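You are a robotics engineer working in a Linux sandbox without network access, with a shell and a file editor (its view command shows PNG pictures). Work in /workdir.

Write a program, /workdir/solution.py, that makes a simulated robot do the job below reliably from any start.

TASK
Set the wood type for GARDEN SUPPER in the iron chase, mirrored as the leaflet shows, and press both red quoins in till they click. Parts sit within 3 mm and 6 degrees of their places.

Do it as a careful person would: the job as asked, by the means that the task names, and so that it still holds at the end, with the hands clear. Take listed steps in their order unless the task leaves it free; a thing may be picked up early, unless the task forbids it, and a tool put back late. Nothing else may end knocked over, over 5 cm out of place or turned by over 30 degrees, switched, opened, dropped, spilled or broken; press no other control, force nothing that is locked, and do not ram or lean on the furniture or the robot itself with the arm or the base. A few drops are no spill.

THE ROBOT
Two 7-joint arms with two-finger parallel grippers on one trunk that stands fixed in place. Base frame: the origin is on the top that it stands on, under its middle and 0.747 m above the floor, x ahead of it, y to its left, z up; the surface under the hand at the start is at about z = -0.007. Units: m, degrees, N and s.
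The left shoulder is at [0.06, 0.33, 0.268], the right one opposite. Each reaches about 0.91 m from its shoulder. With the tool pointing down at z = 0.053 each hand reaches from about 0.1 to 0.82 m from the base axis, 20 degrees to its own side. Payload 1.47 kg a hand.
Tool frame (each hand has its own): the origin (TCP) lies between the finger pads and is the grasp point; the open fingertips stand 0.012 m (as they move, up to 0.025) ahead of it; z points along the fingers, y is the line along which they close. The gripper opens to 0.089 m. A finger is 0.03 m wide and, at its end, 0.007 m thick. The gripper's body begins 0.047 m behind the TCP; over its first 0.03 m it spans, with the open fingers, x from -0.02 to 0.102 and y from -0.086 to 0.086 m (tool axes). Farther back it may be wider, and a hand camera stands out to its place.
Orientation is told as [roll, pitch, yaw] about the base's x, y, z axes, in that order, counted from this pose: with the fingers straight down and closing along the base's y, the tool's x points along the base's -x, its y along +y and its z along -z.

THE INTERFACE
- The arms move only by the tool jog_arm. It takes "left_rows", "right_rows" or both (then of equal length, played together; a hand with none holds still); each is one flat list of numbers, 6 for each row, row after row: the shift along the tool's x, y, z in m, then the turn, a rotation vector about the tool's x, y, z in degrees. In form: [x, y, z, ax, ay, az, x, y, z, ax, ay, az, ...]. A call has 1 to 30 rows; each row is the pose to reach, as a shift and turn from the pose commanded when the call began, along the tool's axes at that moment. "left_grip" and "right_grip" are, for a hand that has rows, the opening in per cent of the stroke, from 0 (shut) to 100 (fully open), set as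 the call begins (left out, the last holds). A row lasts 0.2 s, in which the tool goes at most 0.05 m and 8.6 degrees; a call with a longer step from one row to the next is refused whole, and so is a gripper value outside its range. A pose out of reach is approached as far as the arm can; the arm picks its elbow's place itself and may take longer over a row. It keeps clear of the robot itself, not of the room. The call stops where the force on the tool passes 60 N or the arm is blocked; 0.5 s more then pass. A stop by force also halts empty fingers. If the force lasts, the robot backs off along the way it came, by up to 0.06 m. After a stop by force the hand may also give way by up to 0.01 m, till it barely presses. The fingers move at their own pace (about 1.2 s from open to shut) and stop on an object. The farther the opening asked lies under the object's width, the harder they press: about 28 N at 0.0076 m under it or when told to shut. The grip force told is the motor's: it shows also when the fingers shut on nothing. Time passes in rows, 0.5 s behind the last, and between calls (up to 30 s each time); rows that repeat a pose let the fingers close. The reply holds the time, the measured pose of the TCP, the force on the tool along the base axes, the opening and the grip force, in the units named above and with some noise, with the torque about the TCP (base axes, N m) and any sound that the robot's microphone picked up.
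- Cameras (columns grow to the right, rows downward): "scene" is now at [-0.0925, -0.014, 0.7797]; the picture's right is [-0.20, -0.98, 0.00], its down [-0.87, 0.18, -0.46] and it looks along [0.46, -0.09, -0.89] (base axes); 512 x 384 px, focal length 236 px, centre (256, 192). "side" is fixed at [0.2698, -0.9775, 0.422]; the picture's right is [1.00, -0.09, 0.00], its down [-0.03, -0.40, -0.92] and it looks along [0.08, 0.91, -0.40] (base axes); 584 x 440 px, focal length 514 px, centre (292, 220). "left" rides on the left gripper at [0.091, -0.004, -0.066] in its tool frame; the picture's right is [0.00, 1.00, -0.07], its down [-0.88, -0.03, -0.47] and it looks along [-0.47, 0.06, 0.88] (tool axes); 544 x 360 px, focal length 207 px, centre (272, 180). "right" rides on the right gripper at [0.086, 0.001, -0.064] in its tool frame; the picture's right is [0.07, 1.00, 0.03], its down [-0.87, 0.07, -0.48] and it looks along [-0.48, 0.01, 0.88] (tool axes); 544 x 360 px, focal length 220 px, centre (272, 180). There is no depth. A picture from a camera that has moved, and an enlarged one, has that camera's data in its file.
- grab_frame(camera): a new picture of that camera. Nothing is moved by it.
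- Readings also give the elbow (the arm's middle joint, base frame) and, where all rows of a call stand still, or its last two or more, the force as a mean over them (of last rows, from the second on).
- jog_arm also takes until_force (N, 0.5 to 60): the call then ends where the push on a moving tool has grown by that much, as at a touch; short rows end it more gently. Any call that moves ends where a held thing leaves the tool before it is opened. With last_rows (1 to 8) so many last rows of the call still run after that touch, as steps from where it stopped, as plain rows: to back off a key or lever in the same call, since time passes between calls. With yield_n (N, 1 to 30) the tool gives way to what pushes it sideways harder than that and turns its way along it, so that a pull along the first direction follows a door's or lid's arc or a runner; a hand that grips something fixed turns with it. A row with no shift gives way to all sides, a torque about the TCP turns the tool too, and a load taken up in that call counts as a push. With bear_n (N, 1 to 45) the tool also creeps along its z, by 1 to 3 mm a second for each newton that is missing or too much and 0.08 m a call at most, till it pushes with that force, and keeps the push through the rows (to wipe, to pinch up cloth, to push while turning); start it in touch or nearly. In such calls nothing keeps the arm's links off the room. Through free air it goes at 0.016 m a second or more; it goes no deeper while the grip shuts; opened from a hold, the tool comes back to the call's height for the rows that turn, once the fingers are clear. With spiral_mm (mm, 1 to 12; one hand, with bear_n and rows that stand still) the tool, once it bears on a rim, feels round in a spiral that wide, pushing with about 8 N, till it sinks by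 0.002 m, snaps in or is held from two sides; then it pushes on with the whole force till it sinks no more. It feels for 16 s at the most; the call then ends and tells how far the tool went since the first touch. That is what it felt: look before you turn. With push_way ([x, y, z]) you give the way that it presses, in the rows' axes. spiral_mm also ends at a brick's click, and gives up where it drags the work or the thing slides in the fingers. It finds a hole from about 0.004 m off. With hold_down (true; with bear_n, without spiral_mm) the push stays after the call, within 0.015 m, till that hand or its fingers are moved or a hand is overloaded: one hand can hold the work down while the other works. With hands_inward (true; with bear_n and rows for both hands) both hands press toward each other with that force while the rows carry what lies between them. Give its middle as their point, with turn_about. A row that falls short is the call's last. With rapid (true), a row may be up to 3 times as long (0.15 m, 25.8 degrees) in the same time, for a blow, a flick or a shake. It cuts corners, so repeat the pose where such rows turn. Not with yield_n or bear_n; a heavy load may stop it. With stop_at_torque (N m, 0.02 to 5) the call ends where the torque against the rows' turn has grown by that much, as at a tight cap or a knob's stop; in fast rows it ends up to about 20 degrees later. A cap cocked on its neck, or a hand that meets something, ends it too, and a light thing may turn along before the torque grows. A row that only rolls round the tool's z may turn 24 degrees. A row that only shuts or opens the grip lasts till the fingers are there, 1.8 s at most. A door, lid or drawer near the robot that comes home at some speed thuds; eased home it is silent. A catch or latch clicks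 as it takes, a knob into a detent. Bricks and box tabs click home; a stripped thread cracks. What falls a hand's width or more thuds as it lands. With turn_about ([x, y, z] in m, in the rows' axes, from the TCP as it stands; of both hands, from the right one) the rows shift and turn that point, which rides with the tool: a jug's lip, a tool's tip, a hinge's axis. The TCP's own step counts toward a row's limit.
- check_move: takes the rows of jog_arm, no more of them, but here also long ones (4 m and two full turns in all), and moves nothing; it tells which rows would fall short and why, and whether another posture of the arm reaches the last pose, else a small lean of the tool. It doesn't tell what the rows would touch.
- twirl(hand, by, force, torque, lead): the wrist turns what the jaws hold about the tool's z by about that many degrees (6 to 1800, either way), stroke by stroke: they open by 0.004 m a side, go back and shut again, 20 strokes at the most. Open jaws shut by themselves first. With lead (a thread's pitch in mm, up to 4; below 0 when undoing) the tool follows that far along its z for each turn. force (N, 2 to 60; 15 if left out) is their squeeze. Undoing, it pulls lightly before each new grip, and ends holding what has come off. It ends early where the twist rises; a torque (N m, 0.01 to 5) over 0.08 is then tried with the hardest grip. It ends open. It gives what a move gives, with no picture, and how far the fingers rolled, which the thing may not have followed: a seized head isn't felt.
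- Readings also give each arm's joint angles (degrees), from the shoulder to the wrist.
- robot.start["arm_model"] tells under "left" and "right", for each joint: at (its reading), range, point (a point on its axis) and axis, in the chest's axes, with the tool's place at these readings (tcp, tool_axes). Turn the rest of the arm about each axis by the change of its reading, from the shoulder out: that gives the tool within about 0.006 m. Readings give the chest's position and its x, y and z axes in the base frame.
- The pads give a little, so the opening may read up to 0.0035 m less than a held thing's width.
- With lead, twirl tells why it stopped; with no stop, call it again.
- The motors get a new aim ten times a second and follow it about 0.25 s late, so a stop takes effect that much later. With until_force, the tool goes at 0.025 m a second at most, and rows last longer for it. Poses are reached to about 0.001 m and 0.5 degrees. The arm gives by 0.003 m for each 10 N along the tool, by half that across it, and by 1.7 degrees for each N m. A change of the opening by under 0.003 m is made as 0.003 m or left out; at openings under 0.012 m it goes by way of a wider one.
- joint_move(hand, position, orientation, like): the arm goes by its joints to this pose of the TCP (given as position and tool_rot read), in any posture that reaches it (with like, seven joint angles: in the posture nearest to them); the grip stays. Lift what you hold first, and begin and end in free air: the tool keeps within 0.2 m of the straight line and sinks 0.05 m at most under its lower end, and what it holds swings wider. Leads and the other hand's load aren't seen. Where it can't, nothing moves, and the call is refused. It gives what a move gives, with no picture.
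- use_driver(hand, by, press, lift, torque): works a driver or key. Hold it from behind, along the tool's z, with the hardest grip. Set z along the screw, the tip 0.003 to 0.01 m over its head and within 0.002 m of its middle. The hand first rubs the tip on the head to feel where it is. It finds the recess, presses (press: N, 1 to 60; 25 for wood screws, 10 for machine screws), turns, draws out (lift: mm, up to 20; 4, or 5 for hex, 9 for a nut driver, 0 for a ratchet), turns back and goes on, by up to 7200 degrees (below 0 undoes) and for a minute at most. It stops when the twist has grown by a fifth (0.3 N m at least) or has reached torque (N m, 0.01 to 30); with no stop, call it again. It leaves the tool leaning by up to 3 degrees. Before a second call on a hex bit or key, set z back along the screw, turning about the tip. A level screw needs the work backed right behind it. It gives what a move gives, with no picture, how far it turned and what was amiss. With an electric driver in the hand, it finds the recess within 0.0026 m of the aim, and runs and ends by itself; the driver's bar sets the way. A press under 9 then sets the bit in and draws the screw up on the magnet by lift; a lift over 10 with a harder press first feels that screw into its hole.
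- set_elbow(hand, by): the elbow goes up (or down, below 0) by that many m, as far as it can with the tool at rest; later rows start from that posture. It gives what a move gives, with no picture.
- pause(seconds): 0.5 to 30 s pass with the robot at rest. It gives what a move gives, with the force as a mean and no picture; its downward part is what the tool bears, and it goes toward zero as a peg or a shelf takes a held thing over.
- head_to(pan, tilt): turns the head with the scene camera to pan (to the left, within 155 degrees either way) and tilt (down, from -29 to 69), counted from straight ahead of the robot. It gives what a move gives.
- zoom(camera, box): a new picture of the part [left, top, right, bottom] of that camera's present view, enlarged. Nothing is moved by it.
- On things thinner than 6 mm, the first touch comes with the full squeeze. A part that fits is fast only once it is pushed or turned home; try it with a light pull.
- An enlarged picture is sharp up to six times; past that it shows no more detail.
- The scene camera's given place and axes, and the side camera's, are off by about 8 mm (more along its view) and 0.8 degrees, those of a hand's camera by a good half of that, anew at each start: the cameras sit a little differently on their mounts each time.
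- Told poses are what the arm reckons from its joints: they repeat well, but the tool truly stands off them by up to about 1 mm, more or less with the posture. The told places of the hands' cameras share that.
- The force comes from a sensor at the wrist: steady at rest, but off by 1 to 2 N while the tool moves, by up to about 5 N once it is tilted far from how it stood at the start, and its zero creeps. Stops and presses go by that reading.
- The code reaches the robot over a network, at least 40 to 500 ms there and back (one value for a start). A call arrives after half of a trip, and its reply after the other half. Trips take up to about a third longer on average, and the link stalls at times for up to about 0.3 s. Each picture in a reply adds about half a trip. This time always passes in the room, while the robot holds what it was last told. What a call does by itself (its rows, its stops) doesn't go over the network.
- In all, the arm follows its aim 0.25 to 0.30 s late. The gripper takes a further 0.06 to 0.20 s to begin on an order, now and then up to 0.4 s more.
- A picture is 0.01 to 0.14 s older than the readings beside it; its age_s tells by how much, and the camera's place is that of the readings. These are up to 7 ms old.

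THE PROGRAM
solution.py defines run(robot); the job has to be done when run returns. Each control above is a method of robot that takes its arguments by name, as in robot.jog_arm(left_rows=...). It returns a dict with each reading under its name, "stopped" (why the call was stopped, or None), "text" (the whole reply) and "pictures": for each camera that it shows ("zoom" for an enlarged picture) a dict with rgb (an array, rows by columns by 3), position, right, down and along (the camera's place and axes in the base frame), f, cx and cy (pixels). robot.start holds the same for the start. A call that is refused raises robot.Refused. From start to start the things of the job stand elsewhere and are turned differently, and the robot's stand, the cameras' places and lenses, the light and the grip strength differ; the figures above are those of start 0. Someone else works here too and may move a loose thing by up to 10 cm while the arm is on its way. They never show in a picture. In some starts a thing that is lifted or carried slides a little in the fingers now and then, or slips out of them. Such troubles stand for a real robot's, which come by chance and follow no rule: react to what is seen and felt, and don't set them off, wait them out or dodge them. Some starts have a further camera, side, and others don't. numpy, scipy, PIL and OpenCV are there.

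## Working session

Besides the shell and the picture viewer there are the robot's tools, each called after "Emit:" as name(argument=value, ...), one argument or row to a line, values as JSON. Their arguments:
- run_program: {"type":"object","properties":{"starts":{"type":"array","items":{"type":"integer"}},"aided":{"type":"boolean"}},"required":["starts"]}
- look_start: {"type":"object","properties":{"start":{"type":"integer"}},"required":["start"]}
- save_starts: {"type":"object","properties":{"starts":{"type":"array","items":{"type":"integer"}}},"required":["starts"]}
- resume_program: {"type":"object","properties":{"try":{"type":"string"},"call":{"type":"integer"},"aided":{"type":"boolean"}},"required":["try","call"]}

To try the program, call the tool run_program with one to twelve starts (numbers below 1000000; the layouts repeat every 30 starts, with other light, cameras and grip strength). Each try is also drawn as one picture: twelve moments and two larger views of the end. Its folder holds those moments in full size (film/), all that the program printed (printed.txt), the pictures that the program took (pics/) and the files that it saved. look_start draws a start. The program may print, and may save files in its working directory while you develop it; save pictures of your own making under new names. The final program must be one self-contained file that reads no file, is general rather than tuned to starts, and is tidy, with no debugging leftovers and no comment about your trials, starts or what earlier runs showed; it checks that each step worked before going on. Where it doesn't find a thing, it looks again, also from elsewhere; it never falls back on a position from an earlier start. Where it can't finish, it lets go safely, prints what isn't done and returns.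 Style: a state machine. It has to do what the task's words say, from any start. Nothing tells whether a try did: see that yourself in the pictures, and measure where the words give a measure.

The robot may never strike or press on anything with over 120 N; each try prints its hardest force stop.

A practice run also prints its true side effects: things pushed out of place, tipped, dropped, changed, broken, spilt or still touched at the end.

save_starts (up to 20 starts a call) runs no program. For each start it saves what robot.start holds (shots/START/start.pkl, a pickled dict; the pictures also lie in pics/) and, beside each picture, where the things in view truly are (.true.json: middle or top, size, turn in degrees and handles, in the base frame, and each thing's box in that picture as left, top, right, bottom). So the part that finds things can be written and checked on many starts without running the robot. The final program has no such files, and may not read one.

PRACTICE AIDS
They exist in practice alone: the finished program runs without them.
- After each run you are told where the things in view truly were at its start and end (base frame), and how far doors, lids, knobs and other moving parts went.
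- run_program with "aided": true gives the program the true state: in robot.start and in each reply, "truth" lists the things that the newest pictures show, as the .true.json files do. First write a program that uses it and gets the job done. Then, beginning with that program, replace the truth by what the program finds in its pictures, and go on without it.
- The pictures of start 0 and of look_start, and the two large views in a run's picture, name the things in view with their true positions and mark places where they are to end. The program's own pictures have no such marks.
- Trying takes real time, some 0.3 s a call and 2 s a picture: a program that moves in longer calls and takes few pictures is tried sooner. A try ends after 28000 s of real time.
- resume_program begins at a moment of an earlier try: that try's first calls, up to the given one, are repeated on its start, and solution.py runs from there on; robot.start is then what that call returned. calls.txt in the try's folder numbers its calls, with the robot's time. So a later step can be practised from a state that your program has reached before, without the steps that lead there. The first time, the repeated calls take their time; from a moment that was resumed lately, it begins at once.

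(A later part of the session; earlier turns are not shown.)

```bash
cd /workdir && wc -l src/*.py && sed -n 80,560p solution.py
```

```text
   131 src/a_base.py
   232 src/b_shapes.py
   341 src/c_view.py
   349 src/d_find.py
   236 src/e_arm.py
   319 src/f_room.py
   190 src/g_plan.py
   734 src/h_job.py
  2532 total
    return np.array(list(itertools.product(*axes)), float)


def apart(a, b):
    """Horizontal distance of two poses."""
    return norm(a[:2, 3] - b[:2, 3])


def resting_frames(pose):
    """The four quarter turns of a box's own axes that bring its most upward face to the top."""
    return sorted(CUBE_TURNS, key=lambda frame: -(pose @ frame)[2, 2])[:4]


CUBE_TURNS = [np.round(turn(*vector)) for vector in Rotation.create_group("O").as_rotvec(degrees=True)]


class Box:
    """A solid box: the pose of its middle, its half sizes and a rounded padding that counts for distances."""

    def __init__(self, pose, half, padding=0.0):
        self.pose, self.half, self.padding = pose, np.asarray(half, float), padding

    @classmethod
    def between(cls, low, high, padding=0.0):
        low, high = np.asarray(low, float), np.asarray(high, float)
        return cls(shift(*(low + high) / 2), abs(high - low) / 2, padding)

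    def moved(self, pose):
        return Box(pose @ self.pose, self.half, self.padding)

    def reframed(self, frame):
        """The same box, told in axes that differ by quarter turns."""
        return Box(self.pose @ frame, self.half @ abs(frame[:3, :3]))

    def grown(self, by):
        return Box(self.pose, self.half + by)

    def corners(self):
        return apply(self.pose, grid((-1, 1), (-1, 1), (-1, 1)) * self.half)

    def distance(self, points):
        """Signed distance of points from the surface."""
        over = abs(apply(inv(self.pose), points)) - self.half
        return norm(np.maximum(over, 0)) + np.minimum(over.max(axis=-1), 0) - self.padding

    def hides(self, points, eye):
        back = inv(self.pose)
        points = apply(back, points)
        way = apply(back, eye) - points + 1e-12
        a, b = (-self.half - points) / way, (self.half - points) / way
        enter, leave = np.minimum(a, b).max(axis=1), np.maximum(a, b).min(axis=1)
        return (enter < leave) & (leave > 0) & (enter < 1)


# ---------------------------------------------------------------- the shapes of the job, at nominal size

INNER = np.array([71.0, 71.15]) * MM    # half sizes of the chase's opening
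WALL = 14 * MM
WALL_HEIGHT = 10 * MM                   # over the chase's floor
FLOOR = 9 * MM                          # the chase's floor over the table
SEAT = np.array([35.0, -61.8]) * MM     # middle of the right-hand red seat
SEAT_HALF = np.array([25.0, 8.0]) * MM
RELIEF = 2.4 * MM                       # height of a glyph over its block
GLYPH_THINNING = 0.33 * MM              # by which a dark glyph's edge seems to lie farther in, from above
PETAL_ANGLE = 36                        # degrees from one of the daisy's petals to the next
STRIPE_HALF = np.array([18.2, 2.75]) * MM   # the bright stripe on top of a quoin
LEAFLET_LEAN = 30                       # degrees back from upright

LETTER_WIDTHS = {"G": 24.0, "A": 25.0, "R": 23.0, "D": 23.5, "E": 20.0, "N": 24.5, "S": 22.2, "U": 26.0, "P": 24.4}
SIZES = {**{letter: (width, 30.0, 20.9) for letter, width in LETTER_WIDTHS.items()},
         "leaf": (55.0, 20.0, 20.9), "daisy": (30.0, 20.0, 20.9),
         "strip": (140.0, 14.0, 12.0), "quoin": (50.3, 18.3, 21.3)}

# Outlines of the mirrored glyphs, seen from above, in tenths of a millimetre; holes follow a semicolon.
GLYPHS = {
    "G": "17,-134 31,-131 50,-124 70,-110 92,-81 103,-53 107,-27 108,18 105,43 95,73 85,92 70,110 50,123 "
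         "37,129 5,136 -37,133 -64,126 -81,117 -82,114 -82,53 -80,51 -63,51 -60,86 -48,95 -31,102 -16,105 "
         "0,105 18,100 30,92 42,73 49,49 53,3 50,-47 43,-69 36,-83 21,-100 3,-108 -23,-106 -36,-102 -37,-38 "
         "-36,-36 -24,-35 -12,-30 -11,-8 -102,-7 -108,-9 -107,-30 -89,-36 -88,-118 -57,-128 -15,-135",
    "A": "-15,-135 -16,-111 -37,-106 -21,-50 -18,-48 47,-48 53,-50 66,-96 66,-106 64,-108 45,-111 43,-129 "
         "44,-135 103,-135 112,-134 113,-112 97,-106 94,-101 28,124 24,135 -23,135 -27,127 -96,-106 -113,-112 "
         "-113,-132 -111,-135; -11,-16 -1,23 13,66 18,68 23,59 43,-14 32,-17 -9,-19",
    "R": "-38,-135 11,-28 13,-26 22,-25 30,-25 30,-103 27,-107 7,-112 6,-135 93,-135 101,-134 100,-111 82,-107"
         " 80,-104 80,86 80,106 102,112 102,135 -7,135 -38,126 -56,112 -67,92 -71,67 -71,44 -65,15 -55,-2 "
         "-39,-17 -39,-21 -81,-106 -102,-111 -102,-135; -12,12 -18,22 -23,53 -20,85 -15,96 -6,102 6,105 27,105"
         " 30,100 30,8 27,6 9,5 -3,7",
    "D": "-39,-130 -11,-135 104,-134 104,-110 81,-107 78,-73 79,102 80,106 105,111 105,129 103,135 -5,135 "
         "-37,130 -59,119 -72,109 -85,93 -94,77 -103,43 -105,-7 -104,-34 -98,-61 -89,-86 -73,-109 -63,-118; "
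         "-23,-98 -34,-85 -43,-66 -47,-30 -47,23 -44,48 -36,76 -24,93 -11,99 9,105 23,105 25,100 24,-95 "
         "23,-101 18,-104 -9,-103",
    "E": "67,-135 86,-135 88,-121 86,-111 72,-108 65,-99 64,-45 65,103 68,107 84,110 88,113 88,123 85,135 "
         "-76,135 -77,63 -74,58 -58,58 -51,98 -49,100 -30,103 9,103 13,101 14,22 12,18 -16,17 -29,21 -31,43 "
         "-34,46 -52,47 -51,37 -51,-33 -50,-42 -43,-45 -32,-43 -29,-18 -26,-14 -1,-13 13,-14 14,-100 11,-105 "
         "-40,-105 -62,-101 -63,-98 -69,-55 -73,-53 -88,-54 -86,-108 -85,-135",
    "N": "-62,-135 -58,-132 47,47 54,53 56,47 58,-102 57,-107 30,-111 31,-134 38,-135 109,-135 110,-113 "
         "106,-110 96,-110 86,-108 84,-82 85,103 87,107 110,111 110,126 109,135 35,135 -47,-5 -56,-13 -58,-1 "
         "-58,105 -55,107 -31,111 -30,133 -32,135 -110,135 -108,111 -88,107 -85,102 -85,-105 -83,-135",
    "S": "-8,-135 22,-135 58,-131 94,-122 97,-119 98,-47 95,-43 71,-44 63,-87 51,-96 28,-104 -3,-106 -24,-102 "
         "-38,-93 -45,-77 -45,-57 -36,-45 -13,-32 29,-19 57,-6 77,8 90,28 96,50 95,80 91,94 82,107 69,120 "
         "40,132 22,135 -34,135 -78,127 -81,125 -81,60 -79,57 -54,59 -46,95 -32,102 -19,106 5,107 21,105 34,99"
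         " 43,87 44,75 40,64 33,56 12,45 -19,37 -52,24 -73,10 -84,-2 -93,-16 -98,-35 -98,-66 -93,-86 -83,-103 "
         "-73,-114 -59,-122 -38,-130",
    "U": "-39,-129 -18,-134 17,-134 45,-125 64,-113 73,-103 83,-87 91,-58 91,103 94,107 116,111 117,128 "
         "115,134 21,134 3,133 4,112 30,107 32,103 32,-46 29,-66 21,-83 7,-95 -10,-99 -33,-97 -48,-88 -59,-73 "
         "-63,-55 -64,105 -61,107 -34,111 -34,132 -40,134 -117,134 -117,111 -95,107 -92,103 -91,-61 -83,-92 "
         "-61,-119",
    "P": "104,-135 107,-132 106,-112 83,-107 79,-104 78,1 80,106 83,108 108,110 109,130 107,135 -16,135 "
         "-41,132 -60,127 -81,117 -95,105 -105,87 -109,65 -108,30 -102,8 -96,-1 -77,-18 -55,-28 -32,-33 9,-33 "
         "12,-35 13,-104 8,-107 -26,-111 -28,-132 -25,-135; -27,5 -37,18 -42,40 -41,76 -36,89 -26,99 -11,105 "
         "9,105 11,103 13,71 13,2 9,-2 -13,-1",
    "leaf": "-246,-79 -234,-77 -211,-62 -187,-35 -174,-6 -136,-7 -134,-10 -161,-43 -171,-64 -171,-74 -168,-78 "
            "-163,-79 -153,-76 -135,-65 -116,-46 -103,-26 -95,-7 -80,-6 -60,-7 -53,-9 -79,-41 -91,-61 -92,-75 "
            "-86,-79 -78,-78 -61,-70 -40,-50 -24,-28 -15,-6 13,-6 15,-7 29,-36 49,-59 69,-75 86,-80 92,-73 90,-59"
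            " 79,-40 53,-9 60,-7 83,-6 95,-7 109,-37 134,-64 151,-76 164,-79 169,-77 172,-71 169,-58 160,-42 "
            "132,-8 141,-6 170,-6 175,-7 186,-33 207,-59 228,-75 246,-80 252,-73 249,-58 238,-39 210,-7 246,-5 "
            "248,-3 248,4 245,6 215,7 212,9 241,42 250,62 251,74 246,79 234,77 211,62 187,35 174,6 136,7 134,10 "
            "161,43 171,64 171,74 168,78 163,79 153,76 135,65 116,46 103,26 95,7 80,6 60,7 53,9 79,41 91,61 92,75"
            " 86,79 78,78 61,70 40,50 24,28 15,6 -13,6 -15,7 -29,36 -49,59 -69,75 -86,80 -92,73 -90,59 -79,40 "
            "-53,9 -60,7 -83,6 -95,7 -109,37 -134,64 -151,76 -164,79 -169,77 -172,71 -169,58 -160,42 -132,8 "
            "-141,6 -170,6 -175,7 -186,33 -207,59 -228,75 -246,80 -252,73 -249,58 -238,39 -210,7 -246,5 -248,3 "
            "-248,-4 -245,-6 -215,-7 -212,-9 -241,-42 -250,-62 -251,-74",
    "daisy": "-21,-85 -13,-78 0,-53 13,-78 22,-86 31,-85 36,-72 31,-43 58,-56 70,-56 75,-49 70,-35 49,-16 75,-13 "
             "85,-8 90,-2 89,5 78,13 49,16 70,35 75,49 70,56 58,56 31,43 35,71 33,81 28,86 21,85 13,78 0,53 -13,78"
             " -22,86 -31,85 -36,72 -31,43 -58,56 -70,56 -75,49 -70,35 -49,16 -75,13 -85,8 -90,2 -89,-5 -78,-13 "
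             "-49,-16 -70,-35 -75,-49 -70,-56 -58,-56 -31,-43 -35,-71 -33,-82 -28,-86",
}

PLAIN, INK, FLANK, RED = range(4)  # what lies on the left of an edge: anything, a glyph's top, its side, red paint


def line_points(start, end, spacing, inset=0.0, tone=PLAIN):
    """Points along an edge, with its direction and tone at each."""
    start, end = np.asarray(start, float), np.asarray(end, float)
    length = norm(end - start) - 2 * inset
    count = max(1, round(length / spacing))
    way = unit(end - start)
    points = start + way * (inset + (np.arange(count)[:, None] + 0.5) * length / count)
    return points, np.tile(way, (count, 1)), np.full(count, tone)


def rectangle(middle, half, z):
    """The sides of a level rectangle, anticlockwise from the near one."""
    corners = [(*(np.asarray(middle) + half * sign), z) for sign in ((-1, -1), (1, -1), (1, 1), (-1, 1))]
    return [(np.array(corners[i]), np.array(corners[(i + 1) % 4])) for i in range(4)]


def join_lines(lines):
    """An outline: points, directions, tones and the number of the edge that each point is on."""
    numbers = [np.full(len(line[0]), i) for i, line in enumerate(lines)]
    return [np.concatenate(column) for column in (*zip(*lines), numbers)]


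class ChaseShape:
    """The chase. Origin: the middle of its floor; x to the reader's right, y away from the red seats."""

    def __init__(self, scale):
        self.scale = scale
        self.inner, self.outer = INNER * scale, (INNER + WALL) * scale
        self.height, self.floor = WALL_HEIGHT * scale, FLOOR * scale
        (ix, iy), (ox, oy) = self.inner, self.outer
        self.bounds = Box.between((-ox, -oy, -self.floor), (ox, oy, self.height))
        self.plate = Box.between((-ox, -oy, -self.floor), (ox, oy, 0))
        self.walls = [Box.between((*low, -self.floor), (*high, self.height)) for low, high in (
            ((-ox, -oy), (-ix, oy)), ((ix, -oy), (ox, oy)), ((-ox, -oy), (ox, -iy)), ((-ox, iy), (ox, oy)))]

    def outline(self, eye, coarse):
        """Edges seen from the eye; the coarse ones are the seats and the rim of the bright floor."""
        sides = []
        for sign in (-1, 1):
            sides += rectangle(SEAT * (sign, 1) * self.scale, SEAT_HALF * self.scale, 0)[1:]
        for foot, top in zip(rectangle((0, 0), self.inner, 0), rectangle((0, 0), self.inner, self.height)):
            wall_seen = np.cross(foot[1] - foot[0], eye - foot[0])[2] > 0
            sides += [foot] * int(wall_seen) + [top] * int(not (wall_seen and coarse))
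        if not coarse:
            sides += rectangle((0, 0), self.outer, self.height)
        outline = join_lines([line_points(a, b, 3 * MM, 1.5 * MM) for a, b in sides])
        hidden = np.any([wall.grown(-0.05 * MM).hides(outline[0], eye) for wall in self.walls], axis=0)
        return [column[~hidden] for column in outline]


class PartShape:
    """A block, strip or quoin. Origin: the middle of its body; the axes are the chase's once it is set."""

    def __init__(self, kind, scale):
        self.kind, self.scale = kind, scale
        self.half = np.array(SIZES[kind]) * scale * MM / 2
        self.radius = {"quoin": 1.8, "strip": 0.4}.get(kind, 0.8) * MM
        self.relief = RELIEF * scale * (kind in GLYPHS)
        self.bounds = Box.between(-self.half, self.half + (0, 0, self.relief))
        self.reversible = kind not in LETTER_WIDTHS
        if kind in GLYPHS:
            self._build_glyph()

    def _build_glyph(self):
        loops = [np.array([pair.split(",") for pair in loop.split()], int) for loop in GLYPHS[self.kind].split(";")]
        polygons = [(loop + 300).astype(np.int32) for loop in loops]
        self.ink_map = cv2.fillPoly(np.zeros((601, 601), np.uint8), polygons, 1)
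        lines = []
        for loop in loops:
            corners = np.c_[loop * self.scale * MM / 10, np.zeros(len(loop))]
            sides = [line_points(a, b, 0.8 * MM, tone=INK) for a, b in zip(corners, np.roll(corners, -1, axis=0))]
            lines.append(join_lines(sides)[:3])
        self.glyph = join_lines(lines)

    def inked(self, points):
        cells = np.clip(np.round(points[..., :2] * 10 / (self.scale * MM)) + 300, 0, 600).astype(int)
        return self.ink_map[cells[..., 1], cells[..., 0]] > 0

    def face_seen(self, points, slopes):
        """Whether rays through points over the glyph, with these slopes, meet the glyph, or the wood round it."""
        ink = np.any([self.inked(points[..., :2] + slopes * self.relief * k) for k in (0, 0.33, 0.67, 1)], axis=0)
        wood = (abs(points[..., :2] + slopes * self.relief) < self.half[:2] - 0.3 * MM).all(axis=-1)
        return ink, wood & ~ink

    def outline(self, eye, coarse):
        """Edges seen from the eye; of a block that shows its face, the coarse ones are the glyph's."""
        lines = self.body_lines(eye)
        from_above = unit(eye - (0, 0, self.half[2]))[2] > 0.25
        if self.kind == "quoin" and from_above and not coarse:
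            stripe = rectangle((0, 0), STRIPE_HALF * self.scale, self.half[2])
            lines += [line_points(b, a, 1.5 * MM, 0.5 * MM, RED) for a, b in stripe]
        body = join_lines(lines)
        if not (self.relief and from_above):
            return body
        glyph = self._glyph_outline(eye)
        if coarse:
            return glyph
        slopes = (body[0] - eye)[:, :2] / (eye - body[0])[:, 2:]
        over = body[0][:, :2] - slopes * (self.half[2] + self.relief - body[0][:, 2:])
        free = ~self.face_seen(over, slopes)[0]
        body[3] += glyph[3].max() + 1
        return [np.concatenate([a, b[free]]) for a, b in zip(glyph, body)]

    def body_lines(self, eye):
        lines = []
        for k, a, b in itertools.product(range(3), (-1, 1), (-1, 1)):
            axis, one, other = np.roll(np.eye(3), -k, axis=0) * [[1], [a], [b]]
            faces_seen = sum(eye @ face > self.half @ abs(face) for face in (one, other))
            if faces_seen == 0 or (faces_seen == 2 and self.kind != "strip"):
                continue
            middle, out = (one + other) * (self.half - self.radius), unit(one + other)
            if faces_seen == 1:
                axis = axis * np.sign(np.cross(axis, eye - middle) @ out)
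                out = unit(np.cross(axis, eye - middle))
            middle, reach = middle + out * self.radius, axis * self.half[k]
            lines.append(line_points(middle - reach, middle + reach, np.clip(self.half[k] / 10, 1.2 * MM, 3 * MM),
                                     self.radius + 0.7 * MM, RED if self.kind == "quoin" else PLAIN))
        return lines

    def _glyph_outline(self, eye):
        points, ways, tones, numbers = self.glyph
        slopes = (points - eye)[:, :2] / (eye[2] - self.half[2])
        out = ways[:, 1::-1] * (1, -1)
        at_foot = (out * slopes).sum(axis=1) < 0
        beside = points[:, :2] + out * 0.5 * MM - slopes * self.relief * at_foot[:, None]
        clear = self.face_seen(beside, slopes)[1]
        thinning = np.interp(unit(eye)[2], (0.8, 0.9), (0, GLYPH_THINNING))
        points = np.c_[points[:, :2] - out * thinning, self.half[2] + self.relief * ~at_foot]
        return [column[clear] for column in (points, ways, np.where(at_foot, FLANK, tones), numbers)]


class LeafletShape:
    """The leaflet, about A3 in size. Origin: the middle of its foot; x up the face, z toward the reader."""

    half = np.array([0.1485, 0.21, 0.0])
    bounds = Box.between((0, -half[1], -0.06), (2 * half[0], half[1], 0))

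    def outline(self, eye, coarse):
        return join_lines([line_points(a, b, 10 * MM) for a, b in rectangle((self.half[0], 0), self.half[:2], 0)])


class Silhouette:
    """The outline of a part's body alone."""

    def __init__(self, shape):
        self.shape = shape

    def outline(self, eye, coarse):
        return join_lines(self.shape.body_lines(eye))


@lru_cache(maxsize=None)
def part_shape(kind, scale):
    return PartShape(kind, scale)


# ---------------------------------------------------------------- pictures and edge fitting

def redness(rgb):
    return (rgb[..., 0] - rgb[..., 1:].max(axis=-1)) / (rgb[..., 0] + 10)


def woodness(rgb, shade_proof=0.55):
    """High on bare wood and low on a glyph, also in shade and glare."""
    return np.log(rgb[..., 0] + 6) - shade_proof * np.log(rgb[..., 2] + 6)


class View:
    """A picture with its camera. `mount` corrects the told camera pose; `screens` hide what is behind them."""

    def __init__(self, picture, mount=None, screens=()):
        axes = np.stack([picture["right"], picture["down"], picture["along"]], axis=1)
        self.told = shift(*picture["position"])
        self.told[:3, :3] = Rotation.from_matrix(axes).as_matrix()
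        self.mount = np.eye(4) if mount is None else mount
        self.screens = list(screens)
        self.focal = picture["f"]
        self.centre = np.array([picture["cx"], picture["cy"]]) - 0.5
        self.rgb = cv2.GaussianBlur(np.asarray(picture["rgb"], np.float32), (0, 0), 0.8)
        self.size = np.array(self.rgb.shape[1::-1])

    @property
    def pose(self):
        return self.told @ self.mount

    @property
    def eye(self):
        return self.pose[:3, 3]

    def told_from(self, frame):
        """The same view, with all places told in that frame."""
        view = copy.copy(self)
        view.told, view.screens = inv(frame) @ self.told, [box.moved(inv(frame)) for box in self.screens]
        return view

    def project(self, points):
        local = apply(inv(self.pose), points)
        return self.centre + self.focal * local[..., :2] / np.maximum(local[..., 2:], 1e-3)

    def on_level(self, pixels, z):
        """Where the rays of these pixels meet the level z."""
        flat = (np.asarray(pixels, float) - self.centre) / self.focal
        rays = np.concatenate([flat, np.ones_like(flat[..., :1])], axis=-1) @ self.pose[:3, :3].T
        return self.eye + rays * (z - self.eye[2]) / np.minimum(rays[..., 2:], -0.05)

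    def pixel_size(self, point):
        return apply(inv(self.pose), point)[2] / self.focal

    def frames(self, points, margin=3):
        pixels = self.project(points)
        return ((pixels >= margin) & (pixels <= self.size - 1 - margin)).all(axis=-1)

    def shows(self, points, screens=()):
        seen = self.frames(points)
        for box in itertools.chain(self.screens, screens):
            seen &= ~box.hides(points, self.eye)
        return seen

    def sample(self, pixels):
        return cv2.remap(self.rgb, pixels.astype(np.float32), None, cv2.INTER_LINEAR,
                         borderMode=cv2.BORDER_REPLICATE)

    def colours(self, points):
        batches = np.array_split(self.project(points), len(points) // 30000 + 1)
        return np.concatenate([self.sample(pixels[None])[0] for pixels in batches])

    def flatten(self, plane, columns, rows, step):
        """The picture laid out on the x-y plane of a pose: x along the columns, y along the rows."""
        x, y = np.meshgrid(np.arange(columns) - (columns - 1) / 2, np.arange(rows) - (rows - 1) / 2)
        return self.sample(self.project(apply(plane, np.stack([x, y, 0 * x], axis=-1) * step)))


class Edges:
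    """The picture's edges that lie nearest to the outline of a shape, searched within `reach` pixels."""

    def __init__(self, view, shape, pose, reach, screens=()):
        points, tangents, tones, lines = shape.outline(apply(inv(pose), view.eye), reach > 4)
        seen = view.shows(apply(pose, points), screens)
        self.points, self.tangents, self.tones, self.lines = points[seen], tangents[seen], tones[seen], lines[seen]
        pixels = view.project(apply(pose, self.points))
        along = unit(view.project(apply(pose, self.points + self.tangents * 1e-4)) - pixels)
        self.normals = along[:, ::-1] * [1, -1]
        self.offsets, self.found = np.zeros(len(pixels)), np.zeros(len(pixels), bool)
        if len(pixels):
            self._search(view, pixels, along, reach)
        self.pixels = pixels + self.normals * self.offsets[:, None]

    def _search(self, view, pixels, along, reach):
        steps = np.arange(-np.ceil(2 * reach) - 2, np.ceil(2 * reach) + 3) / 2
        across = pixels[:, None] + steps[None, :, None] * self.normals[:, None]
        profile = np.mean([view.sample(across + k * along[:, None]) for k in (-1.5, 0, 1.5)], axis=0)
        profile = np.dstack([profile, -60 * woodness(profile, 0.8), -60 * woodness(profile, 0.4),
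                             100 * redness(profile)])
        slope = profile[:, 2:] - profile[:, :-2]
        pooled, count = slope.copy(), np.ones(len(slope))
        for k in (-2, -1, 1, 2):
            same = np.roll(self.lines, k) == self.lines
            pooled += np.roll(slope, k, axis=0) * same[:, None, None]
            count += same
        strength = np.choose(self.tones[:, None], [norm(pooled[..., :3]), *np.moveaxis(pooled[..., 3:], -1, 0)])
        strength = strength / count[:, None]
        before, here, after = strength[:, :-2], strength[:, 1:-1], strength[:, 2:]
        merit = ((here >= before) & (here > after)) * here * np.exp(-(steps[2:-2] / reach) ** 2 * 1.5)
        best = np.arange(len(merit)), merit.argmax(axis=1)
        bend = before[best] - 2 * here[best] + after[best] - 1e-6
        self.offsets = steps[2:-2][best[1]] + np.clip((before[best] - after[best]) / bend, -1, 1) / 4
        self.found = (merit[best] > 0) & (here[best] > 1.0 + 2.0 / np.sqrt(count))

    def hits(self, within=0.9):
        return self.found & (abs(self.offsets) < within)


def fit_edges(views, shape, pose, reach, loose, screens=()):
    """Moves a shape onto the edges in the views, from up to `reach` metres off.

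    `loose` tells how far each unknown may be off: x, y, z (mm) and turns about them (degrees), then,
    if given, the size (per cent) and the camera's mount (mm, degrees), which is set in the views.
    Returns the pose, which includes any change of size, and the share of the outline found there.
    """
    spread = np.zeros(13)
    spread[:len(loose)] = loose
    spread *= [MM] * 3 + [np.pi / 180] * 3 + [0.01] + [MM] * 3 + [np.pi / 180] * 3
    gone = np.zeros(13)
    for part in (1, 1, 0.7, 0.5, 0.3, 0.15, 0, 0):
        reaches = [max(2.0, part * reach / view.pixel_size(pose[:3, 3])) for view in views]
        edges = [Edges(view, shape, pose, r, screens) for view, r in zip(views, reaches)]
        for _ in range(3):
            matrix, pull = np.eye(13), -gone
            for view, edge, r in zip(views, edges, reaches):
                slopes, misses = _edge_equations(view, edge, pose)
                slopes = slopes * spread
                weights = edge.found / (1 + (misses / (0.25 * r)) ** 2) / (0.5 * r) ** 2
                matrix = matrix + slopes.T @ (slopes * weights[:, None])
                pull = pull - slopes.T @ (misses * weights)
            step = np.linalg.solve(matrix, pull)
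            gone = gone + step
            step = step * spread
            grow = np.diag([1 + step[6]] * 3 + [1])
            pose = placed(turn(*np.degrees(step[3:6])) @ pose @ grow, pose[:3, 3] + step[:3])
            for view in views:
                view.mount = view.mount @ shift(*step[7:10]) @ turn(*np.degrees(step[10:]))
    hits = np.concatenate([Edges(view, shape, pose, 2.5, screens).hits() for view in views])
    return pose, hits.sum() / max(len(hits), 30)


def _edge_equations(view, edge, pose):
    camera = view.pose
    points = apply(pose, edge.points)
    local = apply(inv(camera), points)
    misses = ((view.project(points) - edge.pixels) * edge.normals).sum(axis=1)
    depth = -(edge.normals * local[:, :2]).sum(axis=1, keepdims=True) / local[:, 2:]
    by_local = np.hstack([edge.normals, depth]) * view.focal / local[:, 2:]
    by_point = by_local @ camera[:3, :3].T
    arms = points - pose[:3, 3]
    return np.hstack([by_point, np.cross(arms, by_point), (arms * by_point).sum(axis=1, keepdims=True),
                      -by_local, -np.cross(local, by_local)]), misses


def outline_match(views, shape, pose, screens=()):
    """The share of a shape's edges that the pictures show; a short edge counts as much as a long one."""
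    shares = []
    for view in views:
        edges = Edges(view, shape, pose, 2.5, screens)
        hits = edges.hits(max(1.0, 0.35 * MM / view.pixel_size(pose[:3, 3])))
        shares += [hits[edges.lines == line].mean() for line in set(edges.lines) if (edges.lines == line).sum() > 2]
    return sum(shares) / max(len(shares), 4 * len(views))


def edge_maps(view, point, slack):
    """How clearly each pixel lies within `slack` of an edge, for 12 directions; and the maps' scale."""
    shrink = min(1.0, view.pixel_size(point) / (0.5 * MM))
    dy, dx = np.gradient(np.log(cv2.resize(view.rgb, None, fx=shrink, fy=shrink, interpolation=cv2.INTER_AREA) + 12),
                         axis=(0, 1))
    x, y = np.meshgrid(np.arange(-4, 5), np.arange(-4, 5))
    maps = []
    for angle in np.arange(12) * np.pi / 12:
        cos, sin = np.cos(angle), np.sin(angle)
        line = np.exp(-(x * cos + y * sin) ** 2 - (x * x + y * y) / 16)
        maps.append(norm(cv2.filter2D(dx * cos + dy * sin, -1, line / line.sum())))
    maps = np.array(maps, np.float32)
    maps = np.maximum(maps - np.roll(maps, 6, axis=0), 0) / (maps + 0.03)
    spread = np.ones((2 * int(slack * shrink / view.pixel_size(point)) + 1,) * 2)
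    return np.array([(one + cv2.dilate(one, spread)) / 2 for one in maps]), shrink


def sweep(views, boxes, offsets, slack):
    """Slides boxes by the offsets. Returns, for each box and offset, how well the rim of its z face lies on edges."""
    scores = np.zeros((len(boxes), len(offsets)))
    for view in views:
        maps, shrink = edge_maps(view, boxes[0].pose[:3, 3], slack)
        maps = np.pad(maps, ((0, 0), (1, 1), (1, 1)))
```

```bash
cd /workdir && sed -n 560,1040p solution.py
```

```text
        maps = np.pad(maps, ((0, 0), (1, 1), (1, 1)))
        moves = (offsets @ view.pose[:3, :3]).T.astype(np.float32)
        for score, box in zip(scores, boxes):
            sides = rectangle((0, 0), box.half[:2], box.half[2])
            rim = [line_points(a, b, np.sqrt(norm(b - a) * 0.6 * MM)) for a, b in sides]
            points, ways = join_lines(rim)[:2]
            along = view.project(apply(box.pose, points + ways * MM)) - view.project(apply(box.pose, points))
            directions = np.round(np.arctan2(along[:, :1], -along[:, 1:]) * 12 / np.pi).astype(int) % 12
            local = apply(inv(view.pose) @ box.pose, points).T.astype(np.float32)[:, :, None] + moves[:, None]
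            depths = np.maximum(local[2], 1 * MM)
            columns, rows = (np.clip((local[k] / depths * view.focal + float(view.centre[k]) + 0.5) * shrink + 1,
                                     0, maps.shape[2 - k] - 1).astype(int) for k in (0, 1))
            score += maps[directions, rows, columns].mean(axis=0) / len(views)
    return scores


def best_places(scores, offsets, count, spacing):
    """The best (box number, offset) pairs of a sweep that lie that far from each other."""
    best, places = scores.max(axis=0), []
    while len(places) < count and best.max() > 0:
        at = best.argmax()
        places.append((scores[:, at].argmax(), offsets[at]))
        best = best * (norm(offsets - offsets[at]) > spacing)
    return places


def split_size(pose):
    """A pose that includes a change of size, as a rigid pose and that factor."""
    factor = norm(pose[:3, 0])
    return pose @ np.diag([1 / factor] * 3 + [1]), factor


def red_patches(view, z, smallest, largest):
    """Red patches of about that area, as (pose with x along the patch, length, width) on the level z."""
    red = cv2.GaussianBlur(redness(view.rgb), (0, 0), 1.0)
    patches = []
    for level in (0.65, 0.55, 0.45, 0.35, 0.25):
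        for contour in cv2.findContours((red > level).astype(np.uint8), cv2.RETR_LIST, cv2.CHAIN_APPROX_NONE)[0]:
            if len(contour) < 16 or cv2.contourArea(contour, True) > 0:
                continue
            points = (view.on_level(contour[:, 0], z)[:, :2] / MM).astype(np.float32)
            middle, sides, angle = cv2.minAreaRect(points)
            area = cv2.contourArea(cv2.convexHull(points)) * MM ** 2
            pose = shift(middle[0] * MM, middle[1] * MM, z) @ turn(z=angle + 90 * (sides[1] > sides[0]))
            if smallest < area < largest and all(apart(pose, p[0]) > 2 * MM for p in patches):
                patches.append((pose, max(sides) * MM, min(sides) * MM))
    return patches


# ---------------------------------------------------------------- finding the chase and the leaflet

def find_chase(view, shape, z, contents=()):
    """The chase's pose from its two red seats and its walls, or None."""
    seats = [p for p, length, _ in red_patches(view, z, 2e-4, 14e-4) if 0.03 < length < 0.065]
    best, best_share = None, 0.55
    for one, other in itertools.permutations(seats, 2):
        way = other[:3, 3] - one[:3, 3]
        if not 0.055 < norm(way) < 0.085 or min(abs(unit(way) @ p[:3, 0]) for p in (one, other)) < 0.96:
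            continue
        middle = (one[:3, 3] + other[:3, 3]) / 2
        for factor in (2 * SEAT[0] * shape.scale / norm(way), 1.0):
            guess = shift(*view.eye + (middle - view.eye) * factor) @ turn(z=np.degrees(np.arctan2(way[1], way[0])))
            guess = guess @ shift(y=-SEAT[1] * shape.scale)
            pose, _ = fit_edges([view], shape, guess, 12 * MM, (30, 30, 30, 0.2, 0.2, 5))
            screens = [box.moved(pose) for box in contents]
            pose, share = fit_edges([view], shape, pose, 2 * MM, (10, 10, 10, 1, 1, 2), screens)
            if share > best_share:
                best, best_share = pose, share
        if best_share > 0.85:
            break
    return best


def fit_chase(view, shape, guess, contents):
    """The chase, moved onto the edges; and the share found of its edges along x or along y, whichever is less."""
    screens = [box.grown(1.5 * MM).moved(guess) for box in contents]
    pose, _ = fit_edges([view], shape, guess, 2.5 * MM, (2, 2, 0.3, 0, 0, 1), screens)
    edges = Edges(view, shape, pose, 2.5, screens)
    hits = edges.hits(max(0.9, 0.45 * MM / view.pixel_size(pose[:3, 3])))
    return pose, min(hits[along].sum() / max(along.sum(), 20) for along in abs(edges.tangents[:, :2].T) > 0.5)


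def follow_chase(view, shape, last, contents):
    """The best fit of the chase close to its last pose."""
    fits = [fit_chase(view, shape, last, contents)]
    if fits[0][1] < 0.85:
        fits += [fit_chase(view, shape, last @ shift(*offset), contents) for offset in grid((-3, 3), (-3, 3)) * MM]
    return max(fits, key=lambda fit: fit[1] + 0.05 * (fit is fits[0]))


def search_chase(view, shape, last, contents):
    """The best fit of a chase that may have been moved from its last pose; the view has to show most of it."""
    poses = [last @ turn(z=yaw) for yaw in range(-24, 25, 3)]
    offsets = grid(*[np.arange(-0.11, 0.11, 3 * MM)] * 2, [0])
    scores = sum(sweep([view], [Box(pose, (*half, shape.height)) for pose in poses], offsets, 2 * MM)
                 for half in (shape.inner, shape.outer))
    fits = [fit_chase(view, shape, shift(*offset) @ poses[number], contents)
            for number, offset in best_places(scores, offsets, 16, 5 * MM)]
    return max(follow_chase(view, shape, last, contents), *fits,
               key=lambda fit: fit[1] + 0.1 * (apart(fit[0], last) < 5 * MM))


def calibrate(views, shape, z):
    """Works out the mount of the camera that took these views of the chase.

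    Returns the chase's pose, its size against the shape's, the share of its edges found and the mount; or None.
    """
    sightings = [(view, find_chase(view, shape, z)) for view in views]
    sightings = [(view, pose) for view, pose in sightings if pose is not None]
    if len(sightings) < 4:
        return None
    corners = shape.bounds.corners()
    first = sightings[0][1]

    def unpack(x):
        return shift(*x[:3] * MM) @ first @ turn(z=x[3]), 1 + x[4] / 100, shift(*x[5:8] * MM) @ turn(*x[8:])

    def misses(x):
        pose, factor, mount = unpack(x)
        seen = [apply(view.told @ mount, apply(inv(view.pose) @ p, corners) * factor) for view, p in sightings]
        return np.r_[np.ravel(seen - apply(levelled(pose), corners * factor)) / MM, x[5:8] / 10, x[8:]]

    pose, factor, mount = unpack(least_squares(misses, np.zeros(11), loss="soft_l1").x)
    views = [view for view, _ in sightings]
    for view in views:
        view.mount = mount
    pose = levelled(pose) @ np.diag([factor] * 3 + [1])
    pose, share = fit_edges(views, shape, pose, 1.5 * MM, (5, 5, 5, 0, 0, 2, 2, 3, 3, 3, 0.3, 0.3, 0.3))
    return *split_size(pose), share, views[0].mount


def find_leaflet(view, chase, table):
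    """The room that the leaflet takes up behind the chase, as a box; or None."""
    shape = LeafletShape()
    poses = [shift(*chase[:2, 3], table) @ turn(z=yaw) @ turn(y=LEAFLET_LEAN - 90) @ np.diag([size] * 3 + [1])
             for yaw in range(-16, 17, 2) for size in np.arange(0.85, 1.16, 0.05)]
    offsets = grid(np.arange(0.12, 0.36, 0.005), np.arange(-0.15, 0.15, 0.005), [0])
    scores = sweep([view], [Box(pose @ shift(shape.half[0]), shape.half) for pose in poses], offsets, 5 * MM)
    fits = [fit_edges([view], shape, shift(*offset) @ poses[number], 12 * MM, (10, 10, 0, 0, 3, 2, 3))
            for number, offset in best_places(scores, offsets, 4, 0.015)]
    pose, share = max(fits, key=lambda fit: fit[1], default=(None, 0))
    if share < 0.4:
        return None
    pose, size = split_size(pose @ shape.bounds.pose)
    return Box(pose, shape.bounds.half * size)


# ---------------------------------------------------------------- finding the parts

class Part:
    """A part as it was seen. `faced` tells that its top face was seen, so the pose is known in full."""

    def __init__(self, shape, pose, score, faced=True):
        self.shape, self.kind, self.pose, self.score, self.faced = shape, shape.kind, pose, score, faced

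    @property
    def box(self):
        return self.shape.bounds.moved(self.pose)

    @property
    def upright(self):
        return self.faced and self.pose[2, 2] > 0.8

    @property
    def credible(self):
        return self.score > 0.7

    def coincides(self, other):
        """Whether both are sightings of one thing."""
        return any(a.box.distance([*b.pose[:2, 3], a.pose[2, 3]]) < 1 * MM for a, b in ((self, other), (other, self)))


def distinct(parts):
    kept = []
    for part in sorted(parts, key=lambda p: -p.score):
        if not any(part.coincides(other) for other in kept):
            kept.append(part)
    return kept


def level_map(view, z, step):
    """The view laid out on the level z: the picture, where it is valid, and each pixel's place."""
    corners = view.on_level(np.array([(0, 0), (0, 1), (1, 0), (1, 1)]) * (view.size - 1), z)
    corners = np.clip(corners, *(view.on_level(view.size / 2, z) + [[-0.3], [0.3]]))
    low, high = corners.min(axis=0), corners.max(axis=0)
    x, y = np.meshgrid(np.arange(low[0], high[0], step), np.arange(low[1], high[1], step))
    places = np.dstack([x, y, np.full_like(x, z)])
    return view.sample(view.project(places)), view.shows(places.reshape(-1, 3)).reshape(x.shape), places


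def peaks(values, width, least, most):
    """Row and column of the highest local maxima."""
    rows, columns = np.nonzero((values == ndimage.maximum_filter(values, width)) & (values > least))
    return sorted(zip(rows, columns), key=lambda at: -values[at])[:most]


TEMPLATE_STEP = 1.25 * MM


@lru_cache(maxsize=None)
def glyph_templates(slope):
    """Every glyph at every turn as seen along y with that slope, in groups of one window size."""
    groups = []
    for width, kinds in ((32, [kind for kind in GLYPHS if kind != "leaf"]), (48, ["leaf"])):
        ticks = (np.arange(2 * width) - width + 0.5) * TEMPLATE_STEP / 2
        grid = np.dstack(np.meshgrid(ticks, ticks))
        labels, patterns, masks = [], [], []
        for kind in kinds:
            shape = part_shape(kind, 1.0)
            for angle in range(0, 180, 5) if shape.reversible else range(0, 360, 10):
                axes = turn(z=angle)[:2, :2]
                ink, wood = (cv2.resize(cv2.GaussianBlur(m.astype(np.float32), (0, 0), 1.0), (width, width),
                                        interpolation=cv2.INTER_AREA).ravel()
                             for m in shape.face_seen(grid @ axes, np.array([0, slope]) @ axes))
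                mask = (ink + wood > 0.75).astype(np.float32)
                labels.append((kind, angle))
                patterns.append(unit((wood - wood @ mask / mask.sum()) * mask))
                masks.append(mask)
        groups.append((width, labels, np.array(patterns), np.array(masks)))
    return groups


def glyph_guesses(view, point, normal, scale):
    """Template matches on the plane through a point, as (correlation, kind, pose of the glyph's top)."""
    sight = point - view.eye
    if unit(sight) @ normal > -0.35:
        return []
    away = unit(sight - normal * (sight @ normal) + np.cross(normal, (1e-6, 2e-6, 3e-6)))
    plane = shift(*point)
    plane[:3, :3] = np.stack([np.cross(away, normal), away, normal], axis=1)
    step, guesses = TEMPLATE_STEP * scale, []
    for width, labels, patterns, masks in glyph_templates(min(2, round(-2 * (sight @ away) / (sight @ normal)) / 2)):
        slack = width // 3
        side = width + 2 * slack
        patch = woodness(view.flatten(plane, 2 * side, 2 * side, step / 2))
        patch = cv2.resize(patch - patch.mean(), (side, side), interpolation=cv2.INTER_AREA)
        windows = np.lib.stride_tricks.sliding_window_view(patch, (width, width)).reshape(-1, width * width)
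        area = masks.sum(axis=1)
        scatter = windows ** 2 @ masks.T - (windows @ masks.T) ** 2 / area
        match = windows @ patterns.T / np.sqrt(np.maximum(scatter, 0) + 0.03 ** 2 * area)
        for i in np.argsort(-match.max(axis=0))[:6]:
            row, column = np.array(divmod(match[:, i].argmax(), 2 * slack + 1)) - slack
            kind, angle = labels[i]
            guesses.append((match[:, i].max(), kind, plane @ shift(column * step, row * step) @ turn(z=angle)))
    return guesses


def glyph_match(view, shape, pose, screens=()):
    """Correlation of the picture with the face of a block at that pose."""
    eye = apply(inv(pose), view.eye)
    x, y = np.meshgrid(*(np.arange(-h, h, 0.5 * MM) for h in shape.half[:2]))
    points = np.stack([x.ravel(), y.ravel(), np.full(x.size, shape.half[2] + shape.relief)], axis=1)
    ink, wood = shape.face_seen(points, (points - eye)[:, :2] / (eye - points)[:, 2:])
    points = apply(pose, points)
    used = (ink | wood) & view.shows(points, screens)
    if eye[2] < 0 or used.mean() < 0.5:
        return 0.0
    seen, expected = woodness(view.colours(points[used])), wood[used] * 1.0
    return np.mean((seen - seen.mean()) * expected) / (np.hypot(seen.std(), 0.03) * expected.std() + 1e-9)


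def fit_part(views, shape, pose, reach, loose, screens=()):
    """The part, moved onto the edges in the views and scored."""
    pose, share = fit_edges(views, shape, pose, reach, loose, screens)
    if shape.relief:
        return Part(shape, pose, 0.7 * max(glyph_match(view, shape, pose, screens) for view in views) + 0.3 * share)
    return Part(shape, pose, outline_match(views, shape, pose, screens))


def best_of(parts, least=-1.0):
    return max((part for part in parts if part is not None and part.score > least), key=lambda p: p.score, default=None)


def body_colours(views, shape, pose):
    points = apply(pose, grid((-0.85, -0.4, 0, 0.4, 0.85), (-0.6, 0.6), (-0.6, 0.6)) * shape.half)
    return np.concatenate([view.colours(points) for view in views])


def identify_block(view, point, normals, scale):
    """The block whose glyph lies near that point and faces about one of these ways, or None."""
    guesses = glyph_guesses(view, point, normals[0], scale)
    if max((guess[0] for guess in guesses), default=0) < 0.45:
        return None
    for normal in normals[1:]:
        guesses += glyph_guesses(view, point, normal, scale)
    guesses.sort(key=lambda guess: -guess[0])
    tried, found = [], []
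    for match, kind, top in guesses:
        if match < max(0.6, guesses[0][0] - 0.12) or len(tried) == 4:
            break
        shape = part_shape(kind, scale)
        if any(kind == k and (shape.reversible or top[:3, 0] @ t[:3, 0] > 0.7) for k, t in tried):
            continue
        tried.append((kind, top))
        found.append(fit_part([view], shape, top @ shift(z=-shape.half[2] - shape.relief), 2 * MM, (5, 5, 4, 6, 6, 8)))
    return best_of(found, 0.68)


def confirm_block(views, view, block):
    """A block that was found in one of the views, fitted to them all; None if they disagree."""
    shape, ray = block.shape, unit(block.pose[:3, 3] - view.eye)
    others = [other for other in views if other is not view]
    top = shift(z=shape.half[2] + shape.relief)
    square = resting_frames(block.pose)[0]
    fits = []
    for guess in (block.pose, levelled(block.pose @ top @ square) @ inv(top @ square)):
        guess = max((shift(*ray * d * MM) @ guess for d in sorted(np.arange(-15, 16, 1.5), key=abs)),
                    key=lambda pose: sum(glyph_match(other, shape, pose) for other in others))
        fits.append(fit_part(views, shape, guess, 2.5 * MM, (6, 6, 6, 12, 12, 12)))
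    if shape.kind == "daisy":
        pose = best_of(fits).pose
        fits += [fit_part(views, shape, pose @ turn(z=angle), 1.5 * MM, (3, 3, 3, 6, 6, 6))
                 for angle in range(PETAL_ANGLE, 180, PETAL_ANGLE)]
    return max((fit for fit in fits if fit.score > 0.72), default=None,
               key=lambda fit: fit.score + 0.3 * outline_match(views, Silhouette(shape), fit.pose))


def find_blocks(view, ground, scale):
    """Blocks that stand with the glyph up, level or leaning."""
    picture, valid, places = level_map(view, ground + 3 * MM + 23.3 * MM * scale, 1.0 * MM)
    wood = cv2.GaussianBlur(woodness(picture), (0, 0), 0.9)
    dy, dx = np.gradient(wood) * ndimage.binary_erosion(valid, iterations=3)
    weight = 1 / (dx * dx + dy * dy + 0.06 ** 2)
    xx, xy, yy = (cv2.GaussianBlur(product * weight, (0, 0), 8) for product in (dx * dx, dx * dy, dy * dy))
    busy = (xx + yy) / 2 - np.hypot((xx - yy) / 2, xy)
    normals = unit(np.array([(0, 0, 1), (0.28, 0, 1), (-0.28, 0, 1), (0, 0.28, 1), (0, -0.28, 1)]))
    blocks = []
    for at in peaks(busy * valid, 13, 0.025, 24):
        if all(block.box.distance(places[at] - (0, 0, 8 * MM)) > 0 for block in blocks):
            block = identify_block(view, places[at], normals, scale)
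            blocks += [block] * (block is not None)
    return blocks


def strip_guesses(view, ground, scale):
    """Poses of dark bars of a strip's size, best first."""
    step = 1.0 * MM
    half = part_shape("strip", scale).half
    top = ground + 4 * MM + 2 * half[2]
    picture, valid, places = level_map(view, top, step)
    shade = cv2.GaussianBlur(np.log(picture[..., 1] + picture[..., 2] + 10), (0, 0), 1.0)
    slopes = np.dstack(np.gradient(shade)[::-1]) * ndimage.binary_erosion(valid, iterations=3)[..., None]
    side = int(np.hypot(*valid.shape))
    middle = (np.array(valid.shape[::-1]) - 1) / 2
    origin = places[0, 0] + (*middle * step, 0)
    length, width = round(2 * half[0] / step), 2 * half[1] / step
    rows, guesses = np.arange(side), []
    for angle in np.arange(0, 180, 2.5):
        plane = shift(*origin) @ turn(z=angle)
        warp = np.c_[plane[:2, :2], middle - plane[:2, :2] @ [side / 2, side / 2]]
        along, across = (np.tanh(cv2.warpAffine((slopes @ plane[:2, k]).astype(np.float32), warp, (side, side),
                                                flags=cv2.WARP_INVERSE_MAP | cv2.INTER_LINEAR) / 0.07) for k in (0, 1))
        runs = cv2.blur(across * (1 - 0.7 * abs(along)), (length // 3, 1))
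        rises, falls = (cv2.dilate(sign * runs, np.ones((3, 1))) for sign in (1, -1))
        eye = apply(inv(plane), view.eye) / step
        flank = (eye[1] + side / 2 - rows) * 2 * half[2] / (view.eye[2] - ground)
        borders = [rows + sign * (width / 2 + np.maximum(sign * flank, 0)) for sign in (1, -1)]
        upper, lower = np.clip(np.round(borders), 0, side - 1).astype(int)
        bar = np.minimum(rises[upper], falls[lower])
        thirds = [np.roll(bar, k * (length // 3), axis=1) for k in (-1, 0, 1)]
        score = (np.min(thirds, axis=0) + np.mean(thirds, axis=0)) / 2
        if score.max() > 0.25:
            for row, column in peaks(score, 25, 0.25, 4):
                place = shift((column - side / 2) * step, (row - side / 2) * step, -half[2])
                guesses.append(Part(part_shape("strip", scale), plane @ place, score[row, column]))
    return [guess.pose for guess in distinct(guesses)[:8]]


def fit_strip(views, shape, guess, ground):
    """The strip that lies along a guess, or beside it, as the guess may be its shadow; or None."""
    stereo = len(views) > 1
    guess = placed(levelled(guess), (*guess[:2, 3], ground + shape.half[2]))
    pitches, heights = ((-3, 0, 3), (0, 3, 6, 9)) if stereo else ([0], [4])
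    turns = [turn(z=yaw) @ turn(y=pitch) for yaw in np.arange(-3.75, 4, 1.25) for pitch in pitches]
    offsets = grid(np.arange(-24, 25, 2), np.arange(-21, 22, 1.5), heights) * MM @ guess[:3, :3].T
    scores = sweep(views, [Box(guess @ one, shape.half) for one in turns], offsets, 1.0 * MM)
    loose = (3, 3, 3, 6, 6, 2) if stereo else (3, 3, 2, 1, 1, 2)
    strip = best_of(fit_part(views, shape, shift(*offset) @ guess @ turns[number], 1.5 * MM, loose)
                    for number, offset in best_places(scores, offsets, 6 if stereo else 3, 4 * MM))
    if strip and stereo:
        on_edge = shift(z=-1 * MM) @ strip.pose @ turn(x=90)
        strip = best_of([fit_part(views, shape, on_edge, 2 * MM, loose)], strip.score + 0.1) or strip
    if strip is None or strip.score < 0.5 or np.median(woodness(body_colours(views, shape, strip.pose), 1.0)) < 0.15:
        return None
    return strip


def stripe_seen(view, shape, pose):
    """Whether the top face of a quoin at that pose shows and bears the stripe."""
    if unit(apply(inv(pose), view.eye) - (0, 0, shape.half[2]))[2] < 0.2:
        return False
    x = np.linspace(-0.8, 0.8, 15) * STRIPE_HALF[0] * shape.scale
    lanes = [np.median(redness(view.colours(apply(pose, np.c_[x, 0 * x + y * MM, 0 * x + shape.half[2]]))))
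             for y in range(-7, 8)]
    return min(lanes[4:11]) < min(max(lanes[:4]), max(lanes[11:])) * 0.5


def find_quoins(views, ground, scale):
    """Quoins on any face."""
    shape, quoins = part_shape("quoin", scale), []
    rests = [turn(z=angle) @ roll for angle in (0, -20, 20) for roll in (turn(), turn(x=90))]
    for patch, length, _ in red_patches(views[0], ground + 12 * MM, 3e-4, 32e-4):
        if not 0.04 < length < 0.09 or any(quoin.box.distance(patch[:3, 3]) < 0 for quoin in quoins):
            continue
        fits = [fit_edges(views, Silhouette(shape), patch @ rest, 6 * MM, (6, 6, 5, 6, 6, 10)) for rest in rests]
        pose, share = max(fits, key=lambda fit: fit[1])
        colours = body_colours(views, shape, pose)
        yellowness = max(0, np.median((colours[:, 1] - colours[:, 2]) / (colours[:, 0] + 10)))
        if share < 0.5 or np.percentile(redness(colours), 70) < 0.36 + 0.4 * yellowness:
            continue
        faces = [pose @ turn(x=angle) for angle in (0, 90, 180, 270)]
        faced = best_of(fit_part(views, shape, face, 2.5 * MM, (4, 4, 4, 8, 8, 5))
                        for face in faces if any(stripe_seen(view, shape, face) for view in views))
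        quoins.append(faced or Part(shape, pose, share, faced=False))
    return quoins


def fit_tumbled(views, shape, poses, offsets, count, spacing, screens):
    """Blocks fitted by their outlines alone, from the best places to which these poses can be slid; the best first."""
    boxes = [Box(pose, shape.half).reframed(resting_frames(pose)[0]) for pose in poses]
    scores = sweep(views, boxes, offsets, 1.5 * MM)
    places = (best_places(scores, offsets, count, spacing) if spacing else
              [(number, offsets[scores[number].argmax()]) for number in np.argsort(-scores.max(axis=1))[:count]])
    return distinct(fit_body(views, shape, shift(*offset) @ poses[number], screens) for number, offset in places)


def fit_body(views, shape, pose, screens):
    pose, _ = fit_edges(views, Silhouette(shape), pose, 3 * MM, (4, 4, 4, 8, 8, 8), screens)
    return Part(shape, pose, outline_match(views, Silhouette(shape), pose, screens), faced=False)


def ink_share(views, shape, pose, screens):
    """How much of a block's face looks like a glyph and not like bare wood; None if no view shows that face."""
    wood = np.percentile(woodness(body_colours(views, shape, pose), 1.0), 60)
    points = apply(pose, grid(*[np.linspace(-0.75, 0.75, 9)] * 2, [1]) * shape.half)
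    colours = [view.colours(points)[view.shows(points, screens)] for view in views
               if unit(apply(inv(pose), view.eye) - (0, 0, shape.half[2]))[2] > 0.2]
    return np.mean(woodness(np.vstack(colours), 1.0) < wood - 0.45) if sum(map(len, colours)) > 25 else None


def find_tumbled(views, shape, middle, radius, grounds, known):
    """A block of that shape that lies or leans on any face near a point, and is none of the known boxes; or None."""
    rolls = (turn(x=90), turn(y=90), turn(x=180))
    rests = [shift(*middle[:2], -apply(roll, shape.bounds.corners())[:, 2].min()) @ turn(z=yaw) @ roll
             for yaw in range(0, 180, 9) for roll in rolls]
    offsets = grid(*[np.arange(-radius, radius, 2.5 * MM)] * 2, grounds)
    spots = offsets + (*middle[:2], 12 * MM)
    wooden = np.mean([woodness(view.colours(spots), 1.0) > 0.35 for view in views], axis=0) > 0.4
    offsets = offsets[np.all([wooden] + [box.distance(spots) > 5 * MM for box in known], axis=0)]
    if not len(offsets):
        return None
    screens = [box.grown(-0.5 * MM) for box in known if box.distance(spots).min() < 0.03]
    blocks = fit_tumbled(views, shape, rests, offsets, 10, 8 * MM, screens)
    leans = [turn(x=angle) for angle in (-40, -20, 0, 20, 40)] + [turn(y=angle) for angle in (-40, -20, 20, 40)]
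    for block in blocks[:3]:
        poses = [placed(turn(z=yaw) @ lean @ roll, block.pose[:3, 3])
                 for yaw, lean, roll in itertools.product(range(0, 180, 10), leans, rolls)]
        blocks += fit_tumbled(views, shape, poses, grid(*[np.arange(-10, 11, 2) * MM] * 3), 10, 0, screens)
        if best_of(blocks, 0.8):
            break
    unknown = [block for block in blocks if all(box.distance(block.pose[:3, 3]) > 5 * MM for box in screens)]
    block = best_of(unknown, 0.3)
    if block is None:
        return None
    long_axis = np.eye(3)[shape.half.argmax()]
    faces = [fit_body(views, shape, block.pose @ turn(*long_axis * angle), screens) for angle in (0, 90, 180, 270)]
    shares = [ink_share(views, shape, face.pose, screens) for face in faces]
    block = faces[np.argmax([0.15 * face.score if share is None else share for face, share in zip(faces, shares)])]
    seen = [(view, identify_block(view, apply(block.pose, (0, 0, shape.half[2])), [block.pose[:3, 2]], shape.scale))
            for view in views]
    return best_of(confirm_block(views, view, one) for view, one in seen if one) or block


def rescored(views, part):
    """The part, scored also view by view, since the views' told places disagree a little."""
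    alone = [fit_part([view], part.shape, part.pose, 1.5 * MM, (1, 1, 2, 0.5, 0.5, 0.5)).score for view in views]
    return Part(part.shape, part.pose, max(part.score, min(alone)), part.faced)


def find_parts(views, ground, scale, strips=()):
    """The parts in one view, or in several views of one place. `strips` are poses where to expect one."""
```

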